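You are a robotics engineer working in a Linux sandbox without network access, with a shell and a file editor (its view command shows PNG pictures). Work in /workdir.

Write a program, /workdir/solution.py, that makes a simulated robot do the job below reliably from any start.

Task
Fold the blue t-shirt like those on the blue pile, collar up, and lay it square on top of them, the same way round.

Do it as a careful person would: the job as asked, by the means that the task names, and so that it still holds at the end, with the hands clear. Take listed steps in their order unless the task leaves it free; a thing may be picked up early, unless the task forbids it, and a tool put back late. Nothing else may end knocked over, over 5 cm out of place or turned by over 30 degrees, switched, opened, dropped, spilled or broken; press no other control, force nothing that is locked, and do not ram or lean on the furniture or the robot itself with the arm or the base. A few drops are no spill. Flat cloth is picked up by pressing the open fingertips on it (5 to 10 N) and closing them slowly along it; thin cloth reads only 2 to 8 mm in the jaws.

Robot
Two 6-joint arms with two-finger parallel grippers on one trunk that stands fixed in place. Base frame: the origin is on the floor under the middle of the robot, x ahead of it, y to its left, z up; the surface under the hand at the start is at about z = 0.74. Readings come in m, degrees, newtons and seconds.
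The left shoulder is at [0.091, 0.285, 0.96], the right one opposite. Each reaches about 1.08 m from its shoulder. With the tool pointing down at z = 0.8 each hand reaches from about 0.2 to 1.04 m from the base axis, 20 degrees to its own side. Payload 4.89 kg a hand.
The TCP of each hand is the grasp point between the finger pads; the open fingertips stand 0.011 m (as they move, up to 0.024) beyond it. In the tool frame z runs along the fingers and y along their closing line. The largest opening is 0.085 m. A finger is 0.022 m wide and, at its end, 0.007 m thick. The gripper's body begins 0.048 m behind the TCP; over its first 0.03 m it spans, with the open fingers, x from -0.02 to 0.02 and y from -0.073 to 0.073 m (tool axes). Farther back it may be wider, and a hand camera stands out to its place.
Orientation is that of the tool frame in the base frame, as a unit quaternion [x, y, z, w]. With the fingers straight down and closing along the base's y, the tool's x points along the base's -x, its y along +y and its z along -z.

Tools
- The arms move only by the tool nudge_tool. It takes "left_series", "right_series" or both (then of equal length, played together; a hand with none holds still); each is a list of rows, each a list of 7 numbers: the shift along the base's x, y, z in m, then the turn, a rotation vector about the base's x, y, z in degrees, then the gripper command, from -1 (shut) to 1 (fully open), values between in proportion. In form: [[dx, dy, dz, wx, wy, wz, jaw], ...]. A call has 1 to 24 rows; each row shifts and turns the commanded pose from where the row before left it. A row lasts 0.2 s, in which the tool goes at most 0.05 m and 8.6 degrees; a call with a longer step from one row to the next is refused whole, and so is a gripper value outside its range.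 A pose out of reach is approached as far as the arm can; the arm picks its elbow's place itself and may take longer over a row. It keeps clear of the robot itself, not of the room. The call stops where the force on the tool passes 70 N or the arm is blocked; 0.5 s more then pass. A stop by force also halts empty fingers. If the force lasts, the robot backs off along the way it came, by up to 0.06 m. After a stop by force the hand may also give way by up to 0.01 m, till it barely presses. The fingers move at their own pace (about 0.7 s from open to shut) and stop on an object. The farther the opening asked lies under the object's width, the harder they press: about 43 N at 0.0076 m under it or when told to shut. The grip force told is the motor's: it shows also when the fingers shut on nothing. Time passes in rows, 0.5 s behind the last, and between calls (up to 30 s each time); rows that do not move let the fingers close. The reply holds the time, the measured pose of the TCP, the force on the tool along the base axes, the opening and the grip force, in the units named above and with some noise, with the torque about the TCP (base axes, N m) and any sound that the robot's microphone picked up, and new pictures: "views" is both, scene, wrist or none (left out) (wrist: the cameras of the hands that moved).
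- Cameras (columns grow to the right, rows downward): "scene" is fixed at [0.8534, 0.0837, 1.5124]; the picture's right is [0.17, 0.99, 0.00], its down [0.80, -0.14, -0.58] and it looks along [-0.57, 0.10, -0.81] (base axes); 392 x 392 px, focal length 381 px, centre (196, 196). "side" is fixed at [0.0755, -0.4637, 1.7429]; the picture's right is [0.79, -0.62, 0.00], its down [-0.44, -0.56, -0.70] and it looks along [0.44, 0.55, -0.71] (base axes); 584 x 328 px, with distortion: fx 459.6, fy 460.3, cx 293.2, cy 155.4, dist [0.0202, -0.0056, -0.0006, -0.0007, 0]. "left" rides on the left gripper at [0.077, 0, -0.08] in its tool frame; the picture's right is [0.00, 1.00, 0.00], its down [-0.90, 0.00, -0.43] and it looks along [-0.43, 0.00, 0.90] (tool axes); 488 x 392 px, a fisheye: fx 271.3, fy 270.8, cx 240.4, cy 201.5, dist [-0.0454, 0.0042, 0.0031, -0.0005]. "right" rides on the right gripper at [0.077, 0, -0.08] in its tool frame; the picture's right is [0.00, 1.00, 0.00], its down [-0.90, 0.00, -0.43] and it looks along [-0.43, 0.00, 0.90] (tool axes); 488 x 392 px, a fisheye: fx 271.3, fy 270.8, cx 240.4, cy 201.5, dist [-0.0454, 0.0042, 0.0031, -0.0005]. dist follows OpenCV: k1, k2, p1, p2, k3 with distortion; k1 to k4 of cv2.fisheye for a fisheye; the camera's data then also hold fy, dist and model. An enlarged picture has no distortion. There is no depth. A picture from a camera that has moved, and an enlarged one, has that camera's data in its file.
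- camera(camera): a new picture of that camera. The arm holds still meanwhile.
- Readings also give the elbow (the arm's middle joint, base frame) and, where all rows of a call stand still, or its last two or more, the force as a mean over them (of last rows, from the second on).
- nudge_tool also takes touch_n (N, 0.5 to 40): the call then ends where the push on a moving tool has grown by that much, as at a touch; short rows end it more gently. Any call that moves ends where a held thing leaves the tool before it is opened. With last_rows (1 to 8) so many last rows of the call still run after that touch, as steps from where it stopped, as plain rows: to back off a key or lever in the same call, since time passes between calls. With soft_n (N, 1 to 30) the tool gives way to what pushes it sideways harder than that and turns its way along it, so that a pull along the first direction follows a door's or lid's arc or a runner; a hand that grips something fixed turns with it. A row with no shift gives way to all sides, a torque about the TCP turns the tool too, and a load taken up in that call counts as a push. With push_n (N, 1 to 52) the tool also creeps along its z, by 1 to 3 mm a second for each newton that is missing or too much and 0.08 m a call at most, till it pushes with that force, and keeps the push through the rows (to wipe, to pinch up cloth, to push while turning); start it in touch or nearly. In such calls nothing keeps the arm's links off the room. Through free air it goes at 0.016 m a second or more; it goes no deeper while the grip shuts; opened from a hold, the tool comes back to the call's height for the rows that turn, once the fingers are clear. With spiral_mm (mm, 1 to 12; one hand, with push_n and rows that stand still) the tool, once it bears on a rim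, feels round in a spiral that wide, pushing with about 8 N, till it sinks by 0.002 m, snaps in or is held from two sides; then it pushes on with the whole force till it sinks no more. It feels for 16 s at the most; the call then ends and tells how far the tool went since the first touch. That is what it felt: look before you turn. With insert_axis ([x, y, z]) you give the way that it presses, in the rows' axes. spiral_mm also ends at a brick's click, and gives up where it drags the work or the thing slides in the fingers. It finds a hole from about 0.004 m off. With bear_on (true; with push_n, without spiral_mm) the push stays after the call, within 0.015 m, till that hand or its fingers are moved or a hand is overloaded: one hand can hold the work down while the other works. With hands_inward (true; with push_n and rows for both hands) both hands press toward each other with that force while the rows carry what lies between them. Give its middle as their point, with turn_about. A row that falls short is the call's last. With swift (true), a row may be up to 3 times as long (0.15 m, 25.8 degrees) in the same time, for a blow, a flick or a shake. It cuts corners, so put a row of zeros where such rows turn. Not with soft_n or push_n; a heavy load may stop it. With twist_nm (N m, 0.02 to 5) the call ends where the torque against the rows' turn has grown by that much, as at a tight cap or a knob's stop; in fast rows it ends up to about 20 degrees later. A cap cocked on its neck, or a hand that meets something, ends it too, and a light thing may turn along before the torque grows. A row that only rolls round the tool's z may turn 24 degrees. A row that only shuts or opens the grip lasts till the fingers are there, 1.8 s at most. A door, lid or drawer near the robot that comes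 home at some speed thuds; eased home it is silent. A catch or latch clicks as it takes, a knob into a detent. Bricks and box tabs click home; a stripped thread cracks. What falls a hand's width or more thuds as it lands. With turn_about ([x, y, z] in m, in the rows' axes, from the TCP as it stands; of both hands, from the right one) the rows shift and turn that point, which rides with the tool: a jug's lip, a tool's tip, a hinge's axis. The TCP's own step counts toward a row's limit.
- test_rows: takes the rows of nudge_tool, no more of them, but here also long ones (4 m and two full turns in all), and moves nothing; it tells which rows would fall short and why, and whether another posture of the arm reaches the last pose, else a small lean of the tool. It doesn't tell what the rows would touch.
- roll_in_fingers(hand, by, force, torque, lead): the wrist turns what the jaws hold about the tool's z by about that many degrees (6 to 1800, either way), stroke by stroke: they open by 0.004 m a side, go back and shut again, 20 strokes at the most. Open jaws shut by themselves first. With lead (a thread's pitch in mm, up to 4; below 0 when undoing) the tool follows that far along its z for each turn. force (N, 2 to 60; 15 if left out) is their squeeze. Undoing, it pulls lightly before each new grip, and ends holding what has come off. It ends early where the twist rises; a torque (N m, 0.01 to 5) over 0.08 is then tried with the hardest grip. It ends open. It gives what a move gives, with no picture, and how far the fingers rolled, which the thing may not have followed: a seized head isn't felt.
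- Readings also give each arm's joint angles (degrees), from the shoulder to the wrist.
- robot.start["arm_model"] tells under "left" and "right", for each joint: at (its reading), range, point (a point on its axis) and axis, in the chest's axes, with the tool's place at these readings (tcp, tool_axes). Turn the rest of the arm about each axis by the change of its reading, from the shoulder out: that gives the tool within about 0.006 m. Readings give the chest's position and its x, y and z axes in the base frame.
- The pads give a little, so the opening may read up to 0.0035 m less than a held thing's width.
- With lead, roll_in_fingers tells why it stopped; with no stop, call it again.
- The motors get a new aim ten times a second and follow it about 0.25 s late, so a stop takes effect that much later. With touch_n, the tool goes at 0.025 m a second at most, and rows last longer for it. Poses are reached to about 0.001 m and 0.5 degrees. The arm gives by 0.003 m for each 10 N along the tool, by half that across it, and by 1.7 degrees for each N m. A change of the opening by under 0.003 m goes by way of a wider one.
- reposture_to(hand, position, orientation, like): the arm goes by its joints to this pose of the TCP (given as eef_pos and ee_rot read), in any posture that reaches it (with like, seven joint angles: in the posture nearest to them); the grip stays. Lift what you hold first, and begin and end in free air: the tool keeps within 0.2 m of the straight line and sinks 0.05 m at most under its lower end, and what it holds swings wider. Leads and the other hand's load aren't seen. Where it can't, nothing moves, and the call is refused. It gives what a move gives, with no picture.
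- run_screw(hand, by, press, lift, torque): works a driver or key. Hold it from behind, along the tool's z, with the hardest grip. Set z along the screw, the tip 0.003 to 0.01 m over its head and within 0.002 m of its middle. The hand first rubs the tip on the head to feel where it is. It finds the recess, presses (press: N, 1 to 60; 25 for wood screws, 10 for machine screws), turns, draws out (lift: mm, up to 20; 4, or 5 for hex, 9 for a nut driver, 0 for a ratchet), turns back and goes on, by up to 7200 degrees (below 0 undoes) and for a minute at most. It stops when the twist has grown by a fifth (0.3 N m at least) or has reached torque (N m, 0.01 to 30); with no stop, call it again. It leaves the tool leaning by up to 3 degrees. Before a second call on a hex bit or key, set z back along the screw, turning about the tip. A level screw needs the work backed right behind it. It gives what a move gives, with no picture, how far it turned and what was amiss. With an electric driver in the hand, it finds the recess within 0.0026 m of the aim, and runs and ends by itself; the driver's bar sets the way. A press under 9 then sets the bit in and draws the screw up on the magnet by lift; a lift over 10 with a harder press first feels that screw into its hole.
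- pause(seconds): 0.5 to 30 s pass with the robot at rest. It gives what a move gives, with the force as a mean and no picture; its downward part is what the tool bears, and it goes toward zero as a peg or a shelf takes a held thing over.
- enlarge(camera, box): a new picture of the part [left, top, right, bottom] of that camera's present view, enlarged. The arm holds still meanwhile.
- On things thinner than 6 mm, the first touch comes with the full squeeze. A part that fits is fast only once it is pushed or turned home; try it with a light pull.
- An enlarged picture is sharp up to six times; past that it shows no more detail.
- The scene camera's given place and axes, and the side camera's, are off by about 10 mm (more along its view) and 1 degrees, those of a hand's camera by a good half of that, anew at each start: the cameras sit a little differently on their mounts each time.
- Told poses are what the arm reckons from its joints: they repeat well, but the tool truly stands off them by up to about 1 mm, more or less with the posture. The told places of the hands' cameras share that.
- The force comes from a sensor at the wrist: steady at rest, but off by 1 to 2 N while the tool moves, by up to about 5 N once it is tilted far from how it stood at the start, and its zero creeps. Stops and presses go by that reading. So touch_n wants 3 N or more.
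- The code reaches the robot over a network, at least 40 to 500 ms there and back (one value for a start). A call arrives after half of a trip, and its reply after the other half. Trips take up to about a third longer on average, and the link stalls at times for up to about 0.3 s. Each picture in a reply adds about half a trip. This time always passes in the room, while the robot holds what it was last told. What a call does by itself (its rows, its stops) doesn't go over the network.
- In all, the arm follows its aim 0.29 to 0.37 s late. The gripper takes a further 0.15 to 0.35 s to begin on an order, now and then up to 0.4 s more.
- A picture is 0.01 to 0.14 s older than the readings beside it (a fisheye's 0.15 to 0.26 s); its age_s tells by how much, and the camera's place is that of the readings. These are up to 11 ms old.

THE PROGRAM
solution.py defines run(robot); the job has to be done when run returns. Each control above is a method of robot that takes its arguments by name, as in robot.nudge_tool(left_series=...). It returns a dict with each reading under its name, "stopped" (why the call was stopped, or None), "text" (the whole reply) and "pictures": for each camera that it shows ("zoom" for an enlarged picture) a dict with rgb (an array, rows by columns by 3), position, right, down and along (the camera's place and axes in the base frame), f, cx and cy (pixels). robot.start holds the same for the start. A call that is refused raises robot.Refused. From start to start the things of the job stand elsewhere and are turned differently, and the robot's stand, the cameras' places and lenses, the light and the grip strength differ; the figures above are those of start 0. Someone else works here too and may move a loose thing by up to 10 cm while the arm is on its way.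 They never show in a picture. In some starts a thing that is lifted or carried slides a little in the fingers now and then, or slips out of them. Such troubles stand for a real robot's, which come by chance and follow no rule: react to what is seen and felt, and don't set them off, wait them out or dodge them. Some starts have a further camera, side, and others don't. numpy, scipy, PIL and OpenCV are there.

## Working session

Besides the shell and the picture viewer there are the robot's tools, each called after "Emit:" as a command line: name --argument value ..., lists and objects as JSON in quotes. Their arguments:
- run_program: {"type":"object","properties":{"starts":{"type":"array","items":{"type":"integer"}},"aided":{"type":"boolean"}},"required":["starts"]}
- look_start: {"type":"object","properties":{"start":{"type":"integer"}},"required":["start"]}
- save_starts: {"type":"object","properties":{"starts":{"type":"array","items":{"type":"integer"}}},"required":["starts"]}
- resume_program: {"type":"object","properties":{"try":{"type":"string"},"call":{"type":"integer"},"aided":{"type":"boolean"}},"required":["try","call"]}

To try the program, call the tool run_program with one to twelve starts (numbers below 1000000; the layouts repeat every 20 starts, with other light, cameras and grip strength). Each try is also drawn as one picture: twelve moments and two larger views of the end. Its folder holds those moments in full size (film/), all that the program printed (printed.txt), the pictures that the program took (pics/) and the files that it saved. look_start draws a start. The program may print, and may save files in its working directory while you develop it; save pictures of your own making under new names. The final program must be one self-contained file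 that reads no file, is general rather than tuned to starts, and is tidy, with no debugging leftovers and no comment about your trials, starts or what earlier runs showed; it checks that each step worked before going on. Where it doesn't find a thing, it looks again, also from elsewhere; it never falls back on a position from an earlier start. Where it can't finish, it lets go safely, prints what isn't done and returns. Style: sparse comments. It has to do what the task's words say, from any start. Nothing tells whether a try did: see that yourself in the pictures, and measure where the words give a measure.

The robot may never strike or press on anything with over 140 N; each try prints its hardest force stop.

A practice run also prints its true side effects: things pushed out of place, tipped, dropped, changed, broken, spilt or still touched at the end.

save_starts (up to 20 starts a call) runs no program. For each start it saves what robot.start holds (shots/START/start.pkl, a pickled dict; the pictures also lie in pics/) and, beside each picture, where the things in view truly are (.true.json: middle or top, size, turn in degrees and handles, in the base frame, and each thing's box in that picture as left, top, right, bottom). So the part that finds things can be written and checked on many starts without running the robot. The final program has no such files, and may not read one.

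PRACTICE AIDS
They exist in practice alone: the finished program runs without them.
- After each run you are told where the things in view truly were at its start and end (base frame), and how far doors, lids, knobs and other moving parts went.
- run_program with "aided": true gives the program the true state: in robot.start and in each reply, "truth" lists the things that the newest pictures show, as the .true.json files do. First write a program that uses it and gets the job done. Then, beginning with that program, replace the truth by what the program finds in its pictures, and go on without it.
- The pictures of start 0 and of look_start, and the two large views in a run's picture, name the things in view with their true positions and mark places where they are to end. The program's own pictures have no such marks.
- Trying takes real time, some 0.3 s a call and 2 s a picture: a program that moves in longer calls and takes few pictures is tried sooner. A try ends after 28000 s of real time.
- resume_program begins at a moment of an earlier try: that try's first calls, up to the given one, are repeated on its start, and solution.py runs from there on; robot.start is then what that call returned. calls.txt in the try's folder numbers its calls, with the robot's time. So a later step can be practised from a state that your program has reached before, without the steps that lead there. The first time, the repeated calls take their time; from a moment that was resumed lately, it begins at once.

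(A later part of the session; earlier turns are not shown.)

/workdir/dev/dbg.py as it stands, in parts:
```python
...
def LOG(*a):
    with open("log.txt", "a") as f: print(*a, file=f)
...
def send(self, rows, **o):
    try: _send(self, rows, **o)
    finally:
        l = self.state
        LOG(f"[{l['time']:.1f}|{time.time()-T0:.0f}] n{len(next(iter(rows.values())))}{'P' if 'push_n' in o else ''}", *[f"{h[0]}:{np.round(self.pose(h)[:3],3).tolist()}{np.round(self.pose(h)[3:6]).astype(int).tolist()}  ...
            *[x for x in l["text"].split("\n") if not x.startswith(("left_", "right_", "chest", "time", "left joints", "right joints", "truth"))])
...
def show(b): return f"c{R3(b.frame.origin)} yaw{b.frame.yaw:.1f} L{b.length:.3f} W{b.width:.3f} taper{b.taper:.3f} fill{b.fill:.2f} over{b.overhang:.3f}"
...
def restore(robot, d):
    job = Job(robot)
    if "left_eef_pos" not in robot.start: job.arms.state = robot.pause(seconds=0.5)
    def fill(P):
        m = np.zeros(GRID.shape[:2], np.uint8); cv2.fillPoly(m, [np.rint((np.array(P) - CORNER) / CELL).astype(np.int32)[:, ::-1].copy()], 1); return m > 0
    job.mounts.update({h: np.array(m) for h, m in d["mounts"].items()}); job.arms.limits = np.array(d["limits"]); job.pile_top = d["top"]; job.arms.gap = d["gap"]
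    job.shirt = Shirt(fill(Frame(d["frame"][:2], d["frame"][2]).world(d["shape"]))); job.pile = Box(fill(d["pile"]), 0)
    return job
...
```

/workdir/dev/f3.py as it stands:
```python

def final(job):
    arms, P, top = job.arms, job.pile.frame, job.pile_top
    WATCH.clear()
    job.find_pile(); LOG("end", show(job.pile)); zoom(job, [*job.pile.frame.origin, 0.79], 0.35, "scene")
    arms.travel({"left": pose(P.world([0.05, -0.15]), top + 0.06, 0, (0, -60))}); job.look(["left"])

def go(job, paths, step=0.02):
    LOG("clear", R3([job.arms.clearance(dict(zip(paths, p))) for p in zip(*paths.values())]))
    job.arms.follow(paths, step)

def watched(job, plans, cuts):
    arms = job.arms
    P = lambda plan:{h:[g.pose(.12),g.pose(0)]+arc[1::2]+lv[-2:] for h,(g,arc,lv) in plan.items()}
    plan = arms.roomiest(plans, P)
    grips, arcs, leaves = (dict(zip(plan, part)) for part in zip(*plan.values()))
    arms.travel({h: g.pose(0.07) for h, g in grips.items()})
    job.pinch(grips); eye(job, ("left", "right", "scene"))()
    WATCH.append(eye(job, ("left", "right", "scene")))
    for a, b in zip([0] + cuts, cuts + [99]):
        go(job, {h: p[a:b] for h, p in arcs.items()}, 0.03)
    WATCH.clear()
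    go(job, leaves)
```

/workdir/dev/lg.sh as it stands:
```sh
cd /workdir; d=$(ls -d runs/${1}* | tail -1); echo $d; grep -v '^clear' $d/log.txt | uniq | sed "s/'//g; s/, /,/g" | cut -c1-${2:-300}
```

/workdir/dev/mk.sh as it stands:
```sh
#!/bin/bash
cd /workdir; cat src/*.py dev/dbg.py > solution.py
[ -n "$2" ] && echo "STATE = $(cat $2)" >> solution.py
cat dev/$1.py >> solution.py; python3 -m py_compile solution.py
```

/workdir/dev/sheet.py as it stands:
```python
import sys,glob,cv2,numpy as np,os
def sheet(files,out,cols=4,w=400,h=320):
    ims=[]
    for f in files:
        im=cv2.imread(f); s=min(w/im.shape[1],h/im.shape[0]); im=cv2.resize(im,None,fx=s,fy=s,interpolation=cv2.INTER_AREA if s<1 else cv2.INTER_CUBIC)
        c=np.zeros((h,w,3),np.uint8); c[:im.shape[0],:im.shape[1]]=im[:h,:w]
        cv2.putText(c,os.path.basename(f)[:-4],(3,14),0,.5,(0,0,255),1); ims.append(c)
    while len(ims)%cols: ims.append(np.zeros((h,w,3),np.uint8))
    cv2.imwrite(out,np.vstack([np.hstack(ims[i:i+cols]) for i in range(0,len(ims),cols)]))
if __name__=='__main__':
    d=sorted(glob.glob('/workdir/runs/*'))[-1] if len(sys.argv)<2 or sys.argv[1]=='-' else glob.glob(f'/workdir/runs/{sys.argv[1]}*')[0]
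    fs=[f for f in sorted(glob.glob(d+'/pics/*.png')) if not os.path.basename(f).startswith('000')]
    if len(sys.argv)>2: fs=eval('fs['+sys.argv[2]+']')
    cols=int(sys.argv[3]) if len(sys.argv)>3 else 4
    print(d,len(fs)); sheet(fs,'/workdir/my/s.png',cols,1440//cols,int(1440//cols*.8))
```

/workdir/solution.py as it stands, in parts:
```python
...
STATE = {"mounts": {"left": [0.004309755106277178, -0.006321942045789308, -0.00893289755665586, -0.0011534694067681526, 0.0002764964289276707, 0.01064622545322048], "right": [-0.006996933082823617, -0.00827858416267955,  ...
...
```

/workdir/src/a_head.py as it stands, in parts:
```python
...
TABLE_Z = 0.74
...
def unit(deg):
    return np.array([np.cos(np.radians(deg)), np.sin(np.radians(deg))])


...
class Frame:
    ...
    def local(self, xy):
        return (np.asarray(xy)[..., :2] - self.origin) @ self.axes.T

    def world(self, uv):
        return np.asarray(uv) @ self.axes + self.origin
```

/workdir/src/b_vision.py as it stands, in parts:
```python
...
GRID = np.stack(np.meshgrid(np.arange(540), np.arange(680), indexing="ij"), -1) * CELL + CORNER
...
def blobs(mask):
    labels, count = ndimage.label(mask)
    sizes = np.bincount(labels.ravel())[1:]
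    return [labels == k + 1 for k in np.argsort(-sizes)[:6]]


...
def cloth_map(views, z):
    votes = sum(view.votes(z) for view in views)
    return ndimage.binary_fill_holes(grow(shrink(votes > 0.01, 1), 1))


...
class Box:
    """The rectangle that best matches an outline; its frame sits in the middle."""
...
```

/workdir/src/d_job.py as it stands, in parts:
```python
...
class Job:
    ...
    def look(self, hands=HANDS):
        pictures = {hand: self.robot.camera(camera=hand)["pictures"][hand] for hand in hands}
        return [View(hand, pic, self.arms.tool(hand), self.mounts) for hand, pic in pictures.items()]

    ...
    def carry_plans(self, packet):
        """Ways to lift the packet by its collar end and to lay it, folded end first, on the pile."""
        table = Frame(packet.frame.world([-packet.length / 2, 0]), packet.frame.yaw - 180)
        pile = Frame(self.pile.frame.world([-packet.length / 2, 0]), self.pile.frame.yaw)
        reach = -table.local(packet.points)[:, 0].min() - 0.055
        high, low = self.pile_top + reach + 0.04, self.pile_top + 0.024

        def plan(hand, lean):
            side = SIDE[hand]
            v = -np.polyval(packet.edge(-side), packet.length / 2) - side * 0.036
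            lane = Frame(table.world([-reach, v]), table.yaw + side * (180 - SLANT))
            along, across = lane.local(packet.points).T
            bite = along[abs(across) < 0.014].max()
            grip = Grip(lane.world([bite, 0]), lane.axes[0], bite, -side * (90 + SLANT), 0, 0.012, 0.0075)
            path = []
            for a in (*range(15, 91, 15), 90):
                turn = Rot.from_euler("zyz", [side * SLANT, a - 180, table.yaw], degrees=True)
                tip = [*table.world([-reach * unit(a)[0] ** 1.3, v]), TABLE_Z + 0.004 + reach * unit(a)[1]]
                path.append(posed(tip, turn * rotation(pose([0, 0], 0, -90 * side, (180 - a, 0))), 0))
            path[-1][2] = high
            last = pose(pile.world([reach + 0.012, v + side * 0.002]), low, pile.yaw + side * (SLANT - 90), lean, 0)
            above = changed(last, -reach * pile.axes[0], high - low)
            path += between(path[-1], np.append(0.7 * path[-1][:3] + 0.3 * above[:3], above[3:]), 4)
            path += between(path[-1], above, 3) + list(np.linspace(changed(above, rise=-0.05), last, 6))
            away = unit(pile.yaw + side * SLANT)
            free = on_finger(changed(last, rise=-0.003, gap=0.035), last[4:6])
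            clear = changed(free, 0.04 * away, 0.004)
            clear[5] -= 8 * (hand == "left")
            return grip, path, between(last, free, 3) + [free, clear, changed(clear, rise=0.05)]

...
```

View /workdir/my/s.png

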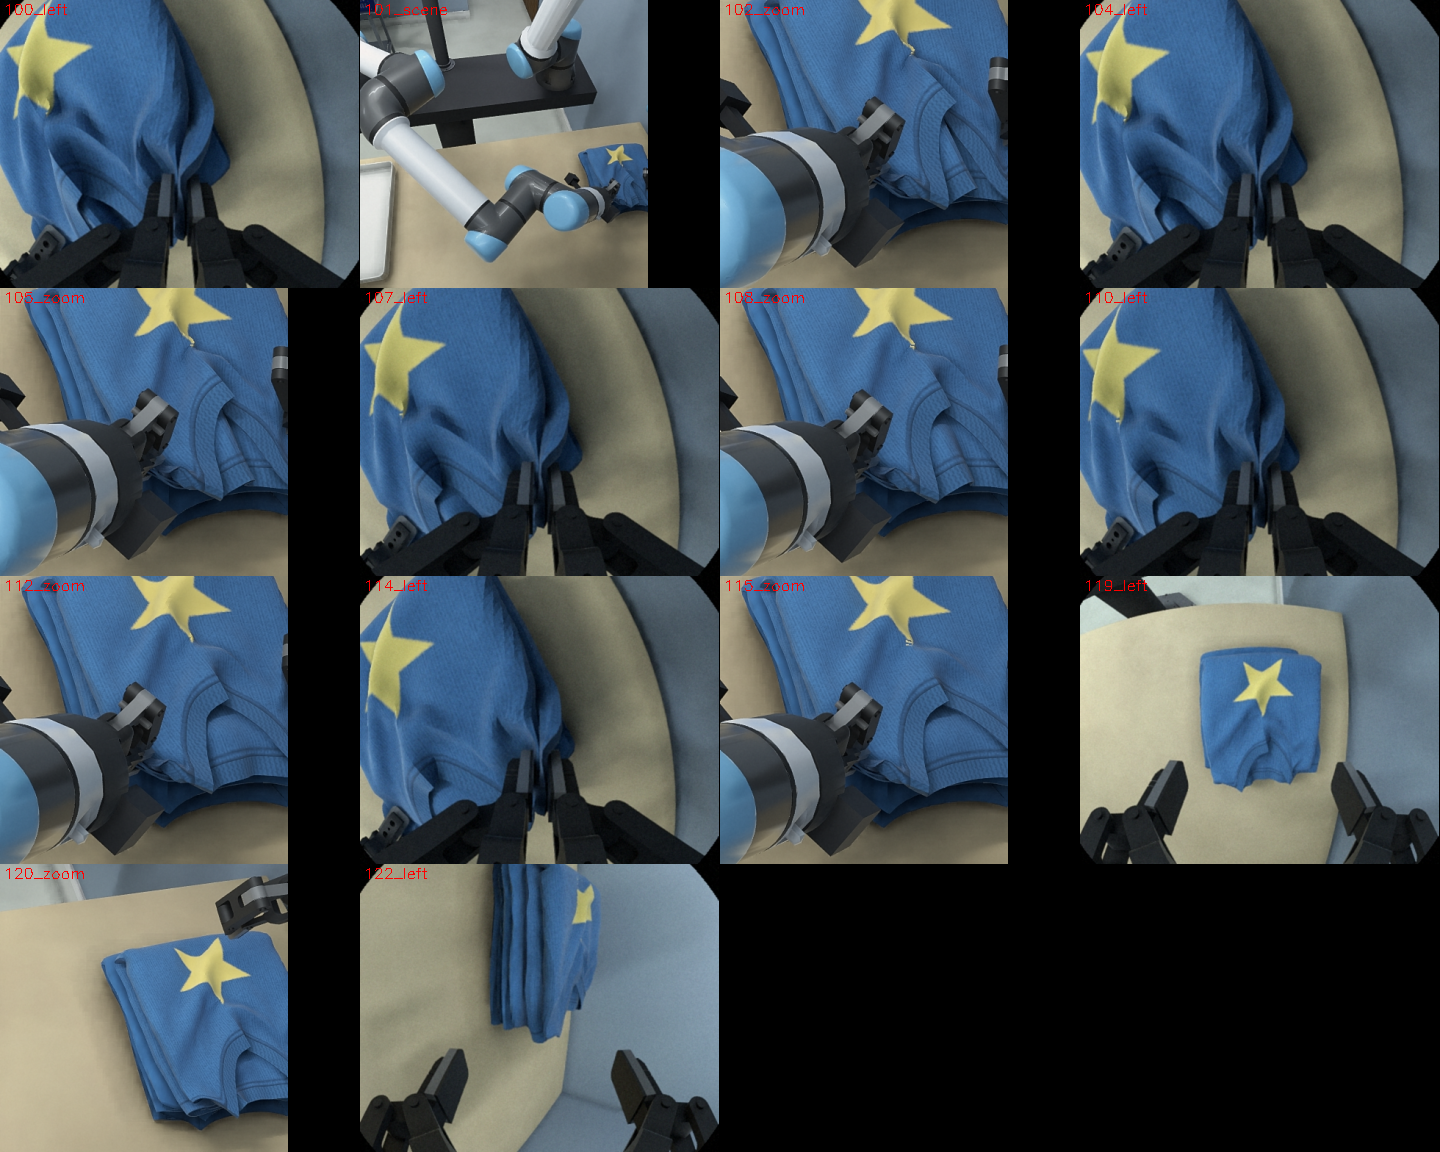

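```bash
cd /workdir && python3 - <<'E'
s=open('src/d_job.py').read()
s=s.replace("tip = [*table.world([-reach * unit(a)[0] ** 1.3, v]),","tip = [*table.world([-reach * unit(a)[0] ** 1.3, v + side * 0.01 * a / 90]),")
s=s.replace("pile.world([reach + 0.012, v + side * 0.002])","pile.world([reach + 0.006, v + side * 0.017 + 0.002])")
s=s.replace("reach = -table.local(packet.points)[:, 0].min() - 0.055","reach = -table.local(packet.points)[:, 0].min() - 0.062")
open('src/d_job.py','w').write(s)
E
cat dev/f3.py > dev/e12.py; cat >> dev/e12.py <<'E'

def run(robot):
    job = restore(robot, STATE); arms = job.arms; job.pile_top = 0.782
    m = cloth_map(job.look(), TABLE_Z + 0.012)
    packet = Box([b for b in blobs(m) if GRID[b][:, 1].mean() < 0.25][0], 180); LOG(show(packet))
    watched(job, job.carry_plans(packet), [7, 14])
    final(job)
E
sed -i "s/ F{l\[h+'_wrist_force'\]\[2\]}/ F{l[h+'_wrist_force'][1:]}/" dev/dbg.py
bash dev/mk.sh e12 runs/014_start0/s4.json
```

```text
(no output)
```

Emit:
resume_program --try "runs/014_start0" --call 48 --aided true

```text
start 0: the program ran to its end; ended at 168 s after 30 calls; force stops 0; side effects: none; picture: runs/022_start0/film.png
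truly, at the start (base frame, m): blue t-shirt middle [0.548, 0.139, 0.742], its own corners (two of the hem, then the upper outer ends) [[0.314, -0.024, 0.742], [0.319, 0.309, 0.742], [0.666, 0.39, 0.743], [0.659, -0.115, 0.743]], the middle of its top edge [0.751, 0.136, 0.742], 100% lying open; folded blue t-shirt middle [0.497, 0.495, 0.771], turned -88.0 degrees; folded blue t-shirt middle [0.507, 0.5, 0.75], turned -91.0 degrees; white order tray middle [0.5, -0.285, 0.76], turned -90.0 degrees
truly, at the end (base frame, m): blue t-shirt middle [0.496, 0.519, 0.794], its own corners (two of the hem, then the upper outer ends) [[0.59, 0.547, 0.797], [0.599, 0.497, 0.803], [0.521, 0.562, 0.793], [0.488, 0.48, 0.797]], the middle of its top edge [0.596, 0.513, 0.791], 25% lying open; folded blue t-shirt middle [0.497, 0.495, 0.771], turned -88.0 degrees; folded blue t-shirt middle [0.507, 0.5, 0.75], turned -91.0 degrees; white order tray middle [0.5, -0.285, 0.76], turned -90.0 degrees
```

```bash
cd /workdir && bash dev/lg.sh; python3 dev/sheet.py - 6: 4
```

```text
runs/022_start0
   TRUTH {corners: [[0.49,0.051,0.748],[0.692,0.045,0.753],[0.71,0.206,0.763],[0.505,0.23,0.748]],top_z: 0.781,own_corners: [[0.51,0.178,0.747],[0.505,0.098,0.746],[0.582,0.188,0.755],[0.588,0.094,0.753]],lies_open: 0.27,neck: [0.489,0.142,0.742]}
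c[0.598,0.132] yaw176.3 L0.221 W0.176 taper0.005 fill0.99 over0.009
[123.6|11] n24 l:[0.532,0.216,0.861][-156,-3,7] F[-1.2,-0.3] g58.5/0 r:[0.523,0.059,0.86][148,-4,-6] F[0.0,-0.1] g56.9/0 
[125.0|13] n2 l:[0.532,0.216,0.802][-156,-3,7] F[-0.8,-0.5] g58.5/0 r:[0.523,0.06,0.802][148,-4,-6] F[0.4,-0.9] g57.7/0 
[126.4|17] n2 l:[0.533,0.215,0.748][-156,-3,7] F[-1.3,0.5] g58.5/0 r:[0.523,0.059,0.748][148,-4,-6] F[-0.6,0.2] g57.7/0 
[128.5|34] n5P l:[0.533,0.214,0.74][-156,-3,7] F[0.9,4.7] g58.5/0 r:[0.524,0.06,0.74][148,-4,-6] F[-1.1,8.1] g58.5/2 
[130.9|61] n7P l:[0.544,0.191,0.746][-156,-8,19] F[0.5,4.9] g7.0/26 r:[0.535,0.078,0.746][148,-11,-18] F[-2.0,6.2] g7.4/21 
   TRUTH {corners: [[0.476,0.089,0.749],[0.689,0.043,0.754],[0.706,0.205,0.765],[0.486,0.178,0.745]],top_z: 0.782,own_corners: [[0.512,0.163,0.746],[0.505,0.105,0.746],[0.579,0.187,0.752],[0.585,0.091,0.752]],lies_open: 0.24,neck: [0.491,0.141,0.742]}
[138.6|156] n21 l:[0.712,0.188,0.988][-93,4,62] F[-2.3,-1.5] g6.6/24 r:[0.704,0.062,0.987][86,-4,-62] F[1.4,0.7] g7.0/20 
   TRUTH {corners: [[0.663,0.065,1.024],[0.737,0.048,0.853],[0.744,0.21,0.844],[0.7,0.213,0.889]],top_z: 1.035,own_corners: [[0.702,0.151,1.016],[0.701,0.089,1.022],[0.716,0.181,0.948],[0.703,0.089,0.931]],lies_open: 0.08,neck: [0.685,0.116,1.02]}
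   TRUTH {corners: [[0.663,0.065,1.023],[0.736,0.048,0.853],[0.744,0.21,0.844],[0.7,0.213,0.889]],top_z: 1.035,own_corners: [[0.702,0.151,1.016],[0.701,0.089,1.021],[0.716,0.181,0.948],[0.703,0.089,0.931]],lies_open: 0.08,neck: [0.685,0.116,1.02]}
[146.2|224] n24 l:[0.463,0.473,0.989][-25,10,-8] F[-9.1,-0.1] g6.6/26 r:[0.465,0.339,0.989][31,20,-43] F[7.4,1.0] g7.0/20 
[148.0|238] n4 l:[0.387,0.56,0.989][-25,10,-8] F[-10.3,0.2] g7.0/26 r:[0.393,0.423,0.988][31,20,-43] F[8.3,1.5] g7.0/20 
   TRUTH {corners: [[0.326,0.583,0.876],[0.354,0.413,0.937],[0.41,0.401,1.015],[0.358,0.594,0.876]],top_z: 1.02,own_corners: [[0.41,0.52,0.988],[0.424,0.454,1.001],[0.372,0.55,0.959],[0.363,0.458,0.93]],lies_open: 0.12,neck: [0.411,0.482,0.984]}
   TRUTH {corners: [[0.321,0.583,0.878],[0.348,0.415,0.913],[0.41,0.401,1.015],[0.413,0.553,0.991]],top_z: 1.021,own_corners: [[0.41,0.52,0.988],[0.424,0.454,1.001],[0.371,0.55,0.959],[0.361,0.458,0.93]],lies_open: 0.12,neck: [0.41,0.482,0.984]}
[153.3|278] n12 l:[0.553,0.569,0.806][-25,10,-8] F[-11.4,2.1] g7.0/26 r:[0.558,0.43,0.807][31,20,-43] F[10.5,0.9] g7.0/21 
   TRUTH {corners: [[0.404,0.42,0.795],[0.576,0.408,0.833],[0.58,0.562,0.807],[0.406,0.595,0.789]],top_z: 0.837,own_corners: [[0.576,0.53,0.805],[0.591,0.459,0.818],[0.519,0.555,0.792],[0.484,0.472,0.797]],lies_open: 0.24,neck: [0.577,0.491,0.801]}
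[158.2|312] n10 l:[0.579,0.625,0.857][-25,10,-16] F[-0.4,-0.3] g35.1/0 r:[0.577,0.402,0.868][30,20,-43] F[-1.4,1.9] g35.1/0 
[162.8|315] n18 l:[0.515,0.484,0.982][0,18,-5] F[-1.1,-0.3] g85.0/0 r:[0.45,-0.18,1.02][0,0,0] F[0.4,-0.7] g85.0/0 
   TRUTH {corners: [[0.416,0.609,0.795],[0.411,0.423,0.795],[0.608,0.445,0.783],[0.595,0.611,0.784]],top_z: 0.816,own_corners: [[0.59,0.547,0.797],[0.599,0.497,0.803],[0.521,0.562,0.793],[0.488,0.48,0.797]],lies_open: 0.25,neck: [0.596,0.513,0.791]}
end c[0.503,0.513] yaw2.2 L0.229 W0.209 taper-0.006 fill0.96 over0.009
[167.3|319] n11 l:[0.55,0.347,0.842][0,0,-60] F[-0.2,0.0] g85.0/0 r:[0.45,-0.18,1.021][0,0,0] F[0.0,-1.0] g85.0/0 
   TRUTH {corners: [[0.416,0.609,0.795],[0.411,0.423,0.795],[0.608,0.445,0.783],[0.595,0.611,0.784]],top_z: 0.816,own_corners: [[0.59,0.547,0.797],[0.599,0.497,0.803],[0.521,0.562,0.793],[0.488,0.48,0.797]],lies_open: 0.25,neck: [0.596,0.513,0.791]}
/workdir/runs/022_start0 12
```

View /workdir/my/s.png

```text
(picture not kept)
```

```bash
cd /workdir; wc -l src/*.py dev/*.py; cat src/a_head.py src/b_vision.py
```

```text
    59 src/a_head.py
   304 src/b_vision.py
   172 src/c_arms.py
   253 src/d_job.py
    86 dev/base.py
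     4 dev/big.py
    10 dev/crop.py
   241 dev/d_job_flipcarry.py
    57 dev/dbg.py
    20 dev/e1.py
    57 dev/e10.py
    71 dev/e11.py
    30 dev/e12.py
    46 dev/e13.py
    31 dev/e14.py
    46 dev/e15.py
    35 dev/e2.py
    27 dev/e3.py
    13 dev/e4.py
    38 dev/e5.py
    31 dev/e6.py
    40 dev/e7.py
    17 dev/e8.py
    35 dev/e9.py
    69 dev/f1.py
    45 dev/f2.py
    23 dev/f3.py
    35 dev/geo.py
    33 dev/kin.py
    16 dev/lay.py
     4 dev/pick.py
    15 dev/sheet.py
    22 dev/t1.py
    25 dev/t2.py
    28 dev/t3.py
     9 dev/t4.py
    13 dev/t5.py
    16 dev/t6.py
    18 dev/t7.py
    16 dev/t8.py
    13 dev/tf.py
    11 dev/tv.py
  2134 total
"""Folds a t-shirt that lies face down and turns it over onto its pile.

Both sides are folded in, the hem is brought up to the shoulders, and the packet
is taken by its side and laid collar up on the pile. Only the hand cameras are used.
"""
from itertools import product

import cv2
import numpy as np
from scipy import ndimage
from scipy.optimize import least_squares
from scipy.spatial import cKDTree
from scipy.spatial.transform import Rotation as Rot

HANDS = ("left", "right")
SIDE = {"left": 1, "right": -1}
UP = np.array([0.0, 0.0, 1.0])
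TABLE_Z = 0.74
TIP = 0.024  # shut fingertips beyond the TCP
OPEN = 0.085
FINGER = 0.007
SLANT = 62  # between the packet's long axis and the pinches that carry it
LEANS = {"left": [(x, y) for y in (10, 0, -8, -16, -24, -30) for x in (10, 25, -10)],
         "right": [(20, -43), (0, -52), (-20, -52)]}
SPLAYS = [{"left": a, "right": b} for a, b in sorted(product((0, -5, 5, -10), (0, 5, 10)), key=np.linalg.norm)]


class GiveUp(Exception):
    pass


class Stopped(Exception):
    pass


def unit(deg):
    return np.array([np.cos(np.radians(deg)), np.sin(np.radians(deg))])


def heading(v):
    return float(np.degrees(np.arctan2(v[1], v[0])))


def wrap(deg, period=360.0):
    return (deg + period / 2) % period - period / 2


class Frame:
    """Plane coordinates: u runs toward the collar, v to its left."""

    def __init__(self, origin, yaw):
        self.origin, self.yaw = np.asarray(origin, float), yaw
        self.axes = np.array([unit(yaw), unit(yaw + 90)])

    def local(self, xy):
        return (np.asarray(xy)[..., :2] - self.origin) @ self.axes.T

    def world(self, uv):
        return np.asarray(uv) @ self.axes + self.origin


# ---------------------------------------------------------------- seeing

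CELL = 0.002
CORNER = np.array([0.08, -0.50])
GRID = np.stack(np.meshgrid(np.arange(540), np.arange(680), indexing="ij"), -1) * CELL + CORNER


def disc(radius):
    size = 2 * int(round(radius)) + 1
    return cv2.getStructuringElement(cv2.MORPH_ELLIPSE, (size, size))


def grow(mask, radius):
    return cv2.dilate(mask.astype(np.uint8), disc(radius)) > 0


def shrink(mask, radius):
    return cv2.erode(mask.astype(np.uint8), disc(radius)) > 0


def blobs(mask):
    labels, count = ndimage.label(mask)
    sizes = np.bincount(labels.ravel())[1:]
    return [labels == k + 1 for k in np.argsort(-sizes)[:6]]


def area(mask):
    return mask.sum() * CELL ** 2


def outline(mask):
    contours, _ = cv2.findContours(mask.astype(np.uint8), cv2.RETR_EXTERNAL, cv2.CHAIN_APPROX_NONE)
    return max(contours, key=len)[:, 0, ::-1] * CELL + CORNER


def lookup(grid, xy):
    index = np.rint((np.asarray(xy) - CORNER) / CELL).astype(int)
    index = np.clip(index, 0, np.array(grid.shape) - 1)
    return grid[index[..., 0], index[..., 1]]


class View:
    """A fisheye picture, sorted into blue cloth, its yellow print and the table."""

    def __init__(self, hand, pic, tool, mounts):
        self.hand, self.pic, self.tool, self.mounts = hand, pic, tool, mounts
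        rgb = cv2.GaussianBlur(np.asarray(pic["rgb"], np.float32), (0, 0), 0.8)
        tint = np.log((rgb[..., 2] + 4) / (rgb[..., 0] + 4))
        green = np.log((rgb[..., 1] + 4) / (rgb[..., 0] + 4))
        wood = (tint < -0.08) & (tint > -0.55) & (green > -0.3) & (rgb[..., 0] > 50)
        level = -0.25
        if wood.sum() > 2000:
            counts, edges = np.histogram(tint[wood], 47, (-0.55, -0.08))
            level = edges[ndimage.gaussian_filter1d(counts.astype(float), 2).argmax()] + 0.005
        self.tint = tint - level
        self.blue = grow(shrink((self.tint > 0.8) & (rgb[..., 2] > 24), 1), 1)
        self.table = grow(shrink((abs(self.tint) < 0.16) & (rgb[..., 0] > 30), 1), 1)
        self.yellow = grow(shrink((self.tint < -0.25) & (green > -0.3) & (rgb[..., 0] > 60), 1), 1)
        self.cloth = (self.tint > 0.52) & grow(self.blue, 2) | grow(self.yellow, 5)

    def camera(self, mount=None):
        mount = self.mounts[self.hand] if mount is None else mount
        axes = np.array([self.pic[k] for k in ("right", "down", "along")], float).T
        return self.pic["position"] + axes @ mount[3:], axes @ Rot.from_rotvec(mount[:3]).as_matrix()

    def distort(self, theta):
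        return 1 + theta ** 2 * np.polyval(np.asarray(self.pic["dist"])[3::-1], theta ** 2)

    def project(self, points, mount=None):
        position, axes = self.camera(mount)
        p = (points - position) @ axes
        r = np.hypot(p[..., 0], p[..., 1]) + 1e-9
        theta = np.minimum(np.arctan2(r, p[..., 2]), 1.5)
        scale = (theta * self.distort(theta) / r)[..., None]
        return p[..., :2] * scale * [self.pic["f"], self.pic["fy"]] + [self.pic["cx"] - 0.5, self.pic["cy"] - 0.5]

    def rays(self, pixels):
        q = (pixels + 0.5 - [self.pic["cx"], self.pic["cy"]]) / [self.pic["f"], self.pic["fy"]]
        r = theta = np.linalg.norm(q, axis=1) + 1e-9
        for _ in range(6):
            theta = r / self.distort(theta)
        return np.column_stack([q * (np.sin(theta) / r)[:, None], np.cos(theta)])

    def land(self, rays, z, mount=None):
        position, axes = self.camera(mount)
        d = rays @ axes.T
        return position[:2] + d[:, :2] * ((z - position[2]) / np.minimum(d[:, 2], -1e-3))[:, None]

    def sample(self, image, xy, z):
        uv = self.project(np.dstack([xy, np.full(xy.shape[:2], z)])).astype(np.float32)
        return cv2.remap(image.astype(np.float32), uv[..., 0], uv[..., 1], cv2.INTER_LINEAR)

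    def votes(self, z):
        """Seen from above: 1 for cloth, -1 for bare table, 0 where neither shows."""
        bare = grow(self.table, 2) & ~self.cloth
        return self.sample(self.cloth.astype(np.float32) - bare, GRID, z)

    def edge_rays(self):
        """Rays to the places where cloth meets the table."""
        fine = cv2.resize(self.tint.astype(np.float32), None, fx=3, fy=3, interpolation=cv2.INTER_LINEAR)
        contours, _ = cv2.findContours((fine > 0.52).astype(np.uint8), cv2.RETR_LIST, cv2.CHAIN_APPROX_NONE)
        points = np.vstack([np.zeros((0, 2), int)] + [c[::3, 0] for c in contours if len(c) > 90])
        good = grow(self.blue, 3) & grow(self.table, 4)
        good[:4] = good[-4:] = good[:, :4] = good[:, -4:] = False
        points = points[good[points[:, 1] // 3, points[:, 0] // 3]]
        return self.rays((points + 0.5) / 3 - 0.5)


def cloth_map(views, z):
    votes = sum(view.votes(z) for view in views)
    return ndimage.binary_fill_holes(grow(shrink(votes > 0.01, 1), 1))


def split_pile(mask):
    """The largest piece of cloth and the rest, parted also where they touch."""
    cores = blobs(shrink(mask, 0.05 / CELL))
    if len(cores) < 2:
        return None, None
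    distance = [ndimage.distance_transform_edt(~core) * CELL for core in cores[:2]]
    pile = mask & (distance[1] < 0.075) & (distance[1] < distance[0])
    return blobs(mask & ~pile)[0], blobs(pile)[0]


def finger_misfit(views):
    """Finds the open fingertips in one camera; returns their miss in pixels as a function of its mount."""
    w, y, z = 0.011, 0.043, 0.0093
    edges = [([w, y + 0.003, z], [w, y + 0.006, z]), ([-w, y, z - 0.008], [-w, y, z - 0.028]),
             ([w, y + FINGER, z - 0.002], [w, y + FINGER, z - 0.008]), ([0.008, y, z], [-0.006, y, z])]
    view, (tcp, rot) = views[0], views[0].tool
    image = np.log(np.max([np.max(v.pic["rgb"], axis=2) for v in views], axis=0).astype(np.float32) + 60)
    points, normals = [], []
    for side in (1, -1):
        inside = view.project(tcp + rot.apply([0, side * (y + 0.003), 0]), np.zeros(6))
        for ends in edges:
            line = tcp + rot.apply(np.linspace(*ends, 5) * [1, side, 1])
            pixels = view.project(line, np.zeros(6))
            normal = unit(heading(pixels[-1] - pixels[0]) + 90)
            points.append(line)
            normals.append([normal * np.sign(normal @ (pixels[2] - inside))] * 5)
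    points, normals = np.vstack(points), np.vstack(normals)

    def contrast(pixels, reach):
        ahead, behind = (np.moveaxis((pixels + s * reach * normals)[..., ::-1], -1, 0) for s in (1, -1))
        return ndimage.map_coordinates(image, ahead, order=1) - ndimage.map_coordinates(image, behind, order=1)

    shifts = np.mgrid[-18:19, -18:19, -18:19].reshape(3, -1, 1).transpose(1, 2, 0) * 0.001
    trials = view.project(points + shifts, np.zeros(6))
    pixels = trials[np.clip(contrast(trials, 2.5), -0.3, 0.4).sum(1).argmax()]
    steps = np.linspace(-3.5, 3.5, 29)
    rise = np.maximum(contrast(pixels + steps[:, None, None] * normals, 1), 1e-3) ** 4
    pixels = pixels + (steps @ rise / rise.sum(0))[:, None] * normals
    return lambda mount: ((view.project(points, mount) - pixels) * normals).sum(1)


def calibrate(views, region, z):
    """Fits the cameras' mounts to their fingertips and so that a flat outline is the same in all views."""
    mounts = views[0].mounts
    rays = [view.edge_rays() for view in views]
    rays = [r[lookup(region, view.land(r, z))] for view, r in zip(views, rays)]
    used = [(view, r) for view, r in zip(views, rays) if len(r) > 100]
    if {view.hand for view, _ in used} != set(HANDS):
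        return np.inf
    fingers = [finger_misfit([view for view in views if view.hand == hand]) for hand in HANDS]
    spread = np.tile([0.012] * 3 + [0.006] * 3, 2)

    def landed(x):
        x = dict(zip(HANDS, (x * spread).reshape(2, 6)))
        return [view.land(r, z, x[view.hand]) for view, r in used]

    def misses(x, pairs):
        p = landed(x)
        return np.concatenate([((p[i][a] - p[j][b]) * n).sum(1) for i, j, a, b, n in pairs])

    def costs(x, pairs):
        tips = [misfit(mount) for misfit, mount in zip(fingers, (x * spread).reshape(2, 6))]
        return np.concatenate([misses(x, pairs) / 0.002, *tips, x * 0.7])

    x = np.zeros(12)
    for gate in (0.03, 0.015, 0.008, 0.005):
        points, pairs = landed(x), []
        for j, target in enumerate(points):
            tree = cKDTree(target)
            near = target[tree.query(target, 9)[1]]
            near -= near.mean(1, keepdims=True)
            normals = np.linalg.eigh(near.transpose(0, 2, 1) @ near)[1][..., 0]
            for i in range(j):
                a = np.arange(0, len(points[i]), 4)
                gap, b = tree.query(points[i][a])
                pairs.append((i, j, a[gap < gate], b[gap < gate], normals[b[gap < gate]]))
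        x = least_squares(costs, x, args=(pairs,), loss="soft_l1", max_nfev=15).x
    mounts.update(zip(HANDS, (x * spread).reshape(2, 6)))
    points = landed(x)
    gaps = [cKDTree(np.vstack(points[:i] + points[i + 1:])).query(p)[0] for i, p in enumerate(points)]
    return max(np.percentile(gap, 70) for gap in gaps)


def table_limits(views):
    """How far the table goes ahead and to the left; walls may stand beyond."""
    seen = sum(view.sample(view.table | view.cloth, GRID, TABLE_Z) for view in views)
    top = blobs(shrink(seen > 0.5, 4))[0]
    ends = [np.where(top, GRID[..., k], -1).max(axis=k) for k in (0, 1)]
    return np.array([np.percentile(e[e > -1], 70) for e in ends]) + 4 * CELL


def surface_height(views, region):
    """The level at which the print on a piece of cloth agrees between the views."""
    xy = GRID[region][None, ::2]
    levels = np.arange(TABLE_Z, TABLE_Z + 0.13, 0.002)
    scores = []
    for z in levels:
        prints = np.array([view.sample(view.yellow, xy, z) for view in views])
        plain = np.array([view.sample(view.blue, xy, z) for view in views])
        same = (prints.sum(0) ** 2 - (prints ** 2).sum(0)).sum()
        scores.append(same / (same + 4 * (prints.sum(0) * plain.sum(0)).sum() + prints.sum() + 1))
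    return levels[np.argmax(scores)] if max(scores) > 0.25 else None


class Box:
    """The rectangle that best matches an outline; its frame sits in the middle."""

    def __init__(self, mask, yaw):
        self.mask, self.points = mask, outline(mask)
        centre, _, angle = cv2.minAreaRect(self.points.astype(np.float32))
        self.frame = Frame(centre, yaw + wrap(angle - yaw, 90))
        for _ in range(3):
            uv = self.frame.local(self.points)
            self.length, self.width = np.ptp(uv, axis=0)
            left, right = self.edge(1), self.edge(-1)
            ends = [np.percentile(uv[s * uv[:, 0] > 0.4 * self.length, 0], 50 + 25 * s) for s in (-1, 1)]
            self.length, self.width = ends[1] - ends[0], left[1] - right[1]
            self.taper = (left[0] - right[0]) * self.length
            slope, middle = (left + right) / 2
            self.frame = Frame(self.frame.world([np.mean(ends), middle]), self.frame.yaw + heading([1, slope]))
        self.fill = area(mask) / (self.length * self.width)
        self.overhang = (abs(self.frame.local(self.points)) - [self.length / 2, self.width / 2]).max()

    def edge(self, side):
        u, v = self.frame.local(self.points).T
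        on = (abs(u) < 0.36 * self.length) & (side * v > 0)
        return np.polyfit(u[on], v[on], 1)


class Shirt:
    """The outline of the open shirt; its frame sits in the middle of the hem."""

    def __init__(self, mask):
        self.mask, points = mask, outline(mask)
        centre = GRID[mask].mean(0)
        tree = cKDTree(points)

        def asymmetry(yaw):
            frame = Frame(centre, yaw)
            return tree.query(frame.world(frame.local(points[::4]) * [1, -1]))[0].mean()

        yaw = min(np.arange(-90, 90, 2.0), key=asymmetry)
        yaw = min(yaw + np.arange(-2, 2, 0.1), key=asymmetry)
        self.asymmetry = asymmetry(yaw)
        u, v = Frame(centre, yaw).local(points).T
        if u[abs(v).argmax()] < 0:
            yaw, u, v = wrap(yaw + 180), -u, -v
        hem = np.median(u[u < u.min() + 0.012]) - CELL
        self.frame = Frame(centre + hem * unit(yaw), yaw)
        self.shape = self.frame.local(points)
        u, v = self.shape.T
        self.length = u.max() + CELL
        self.half = np.median(abs(v[(u > 0.1 * self.length) & (u < 0.45 * self.length)])) + CELL
        self.cuffs = {}
        for side in (1, -1):
            sleeve = self.shape[side * v > self.half + 0.015] * [1, side]
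            if len(sleeve):
                self.cuffs[side] = sleeve[(sleeve @ [0.25, 1]).argmax()], sleeve[(sleeve @ [-1, 0.25]).argmax()]

    def shoulder(self, v):
        """The length of the shirt at that distance from its middle."""
        return self.shape[abs(abs(self.shape[:, 1]) - v) < 0.004, 0].max()

    def follow(self, mask, side):
        """Moves the frame to where the unfolded side now lies; returns the misfit."""
        own = self.shape[side * self.shape[:, 1] > -0.03]
        points = outline(mask)
        tree, fits = cKDTree(points), []
        uv = self.frame.local(points)
        moved = [(uv[:, 0].min() + uv[:, 0].max() - self.length) / 2,
                 side * ((side * uv[:, 1]).max() - (side * own[:, 1]).max())]
        for frame in (self.frame, Frame(self.frame.world(moved), self.frame.yaw)):
            for _ in range(60):
                gap, index = tree.query(frame.world(own))
                keep = gap < max(0.008, 2.5 * np.percentile(gap, 75))
                a, b = own[keep], points[index[keep]]
                m = (a - a.mean(0)).T @ (b - b.mean(0))
                yaw = heading([m[0, 0] + m[1, 1], m[0, 1] - m[1, 0]])
                frame = Frame(b.mean(0) - Frame([0, 0], yaw).world(a.mean(0)), yaw)
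            fits.append((np.percentile(gap, 85), frame))
        misfit, self.frame = min(fits, key=lambda fit: fit[0])
        self.mask = mask
        return misfit

    def reach(self, side):
        """How far the cloth now goes to that side, at five places from hem to shoulder."""
        u, v = self.frame.local(outline(self.mask)).T
        return np.array([np.max(side * v[abs(u - k * self.length) < 0.02], initial=0) + CELL / 2
                         for k in (0.08, 0.3, 0.5, 0.7, 0.88)])
```

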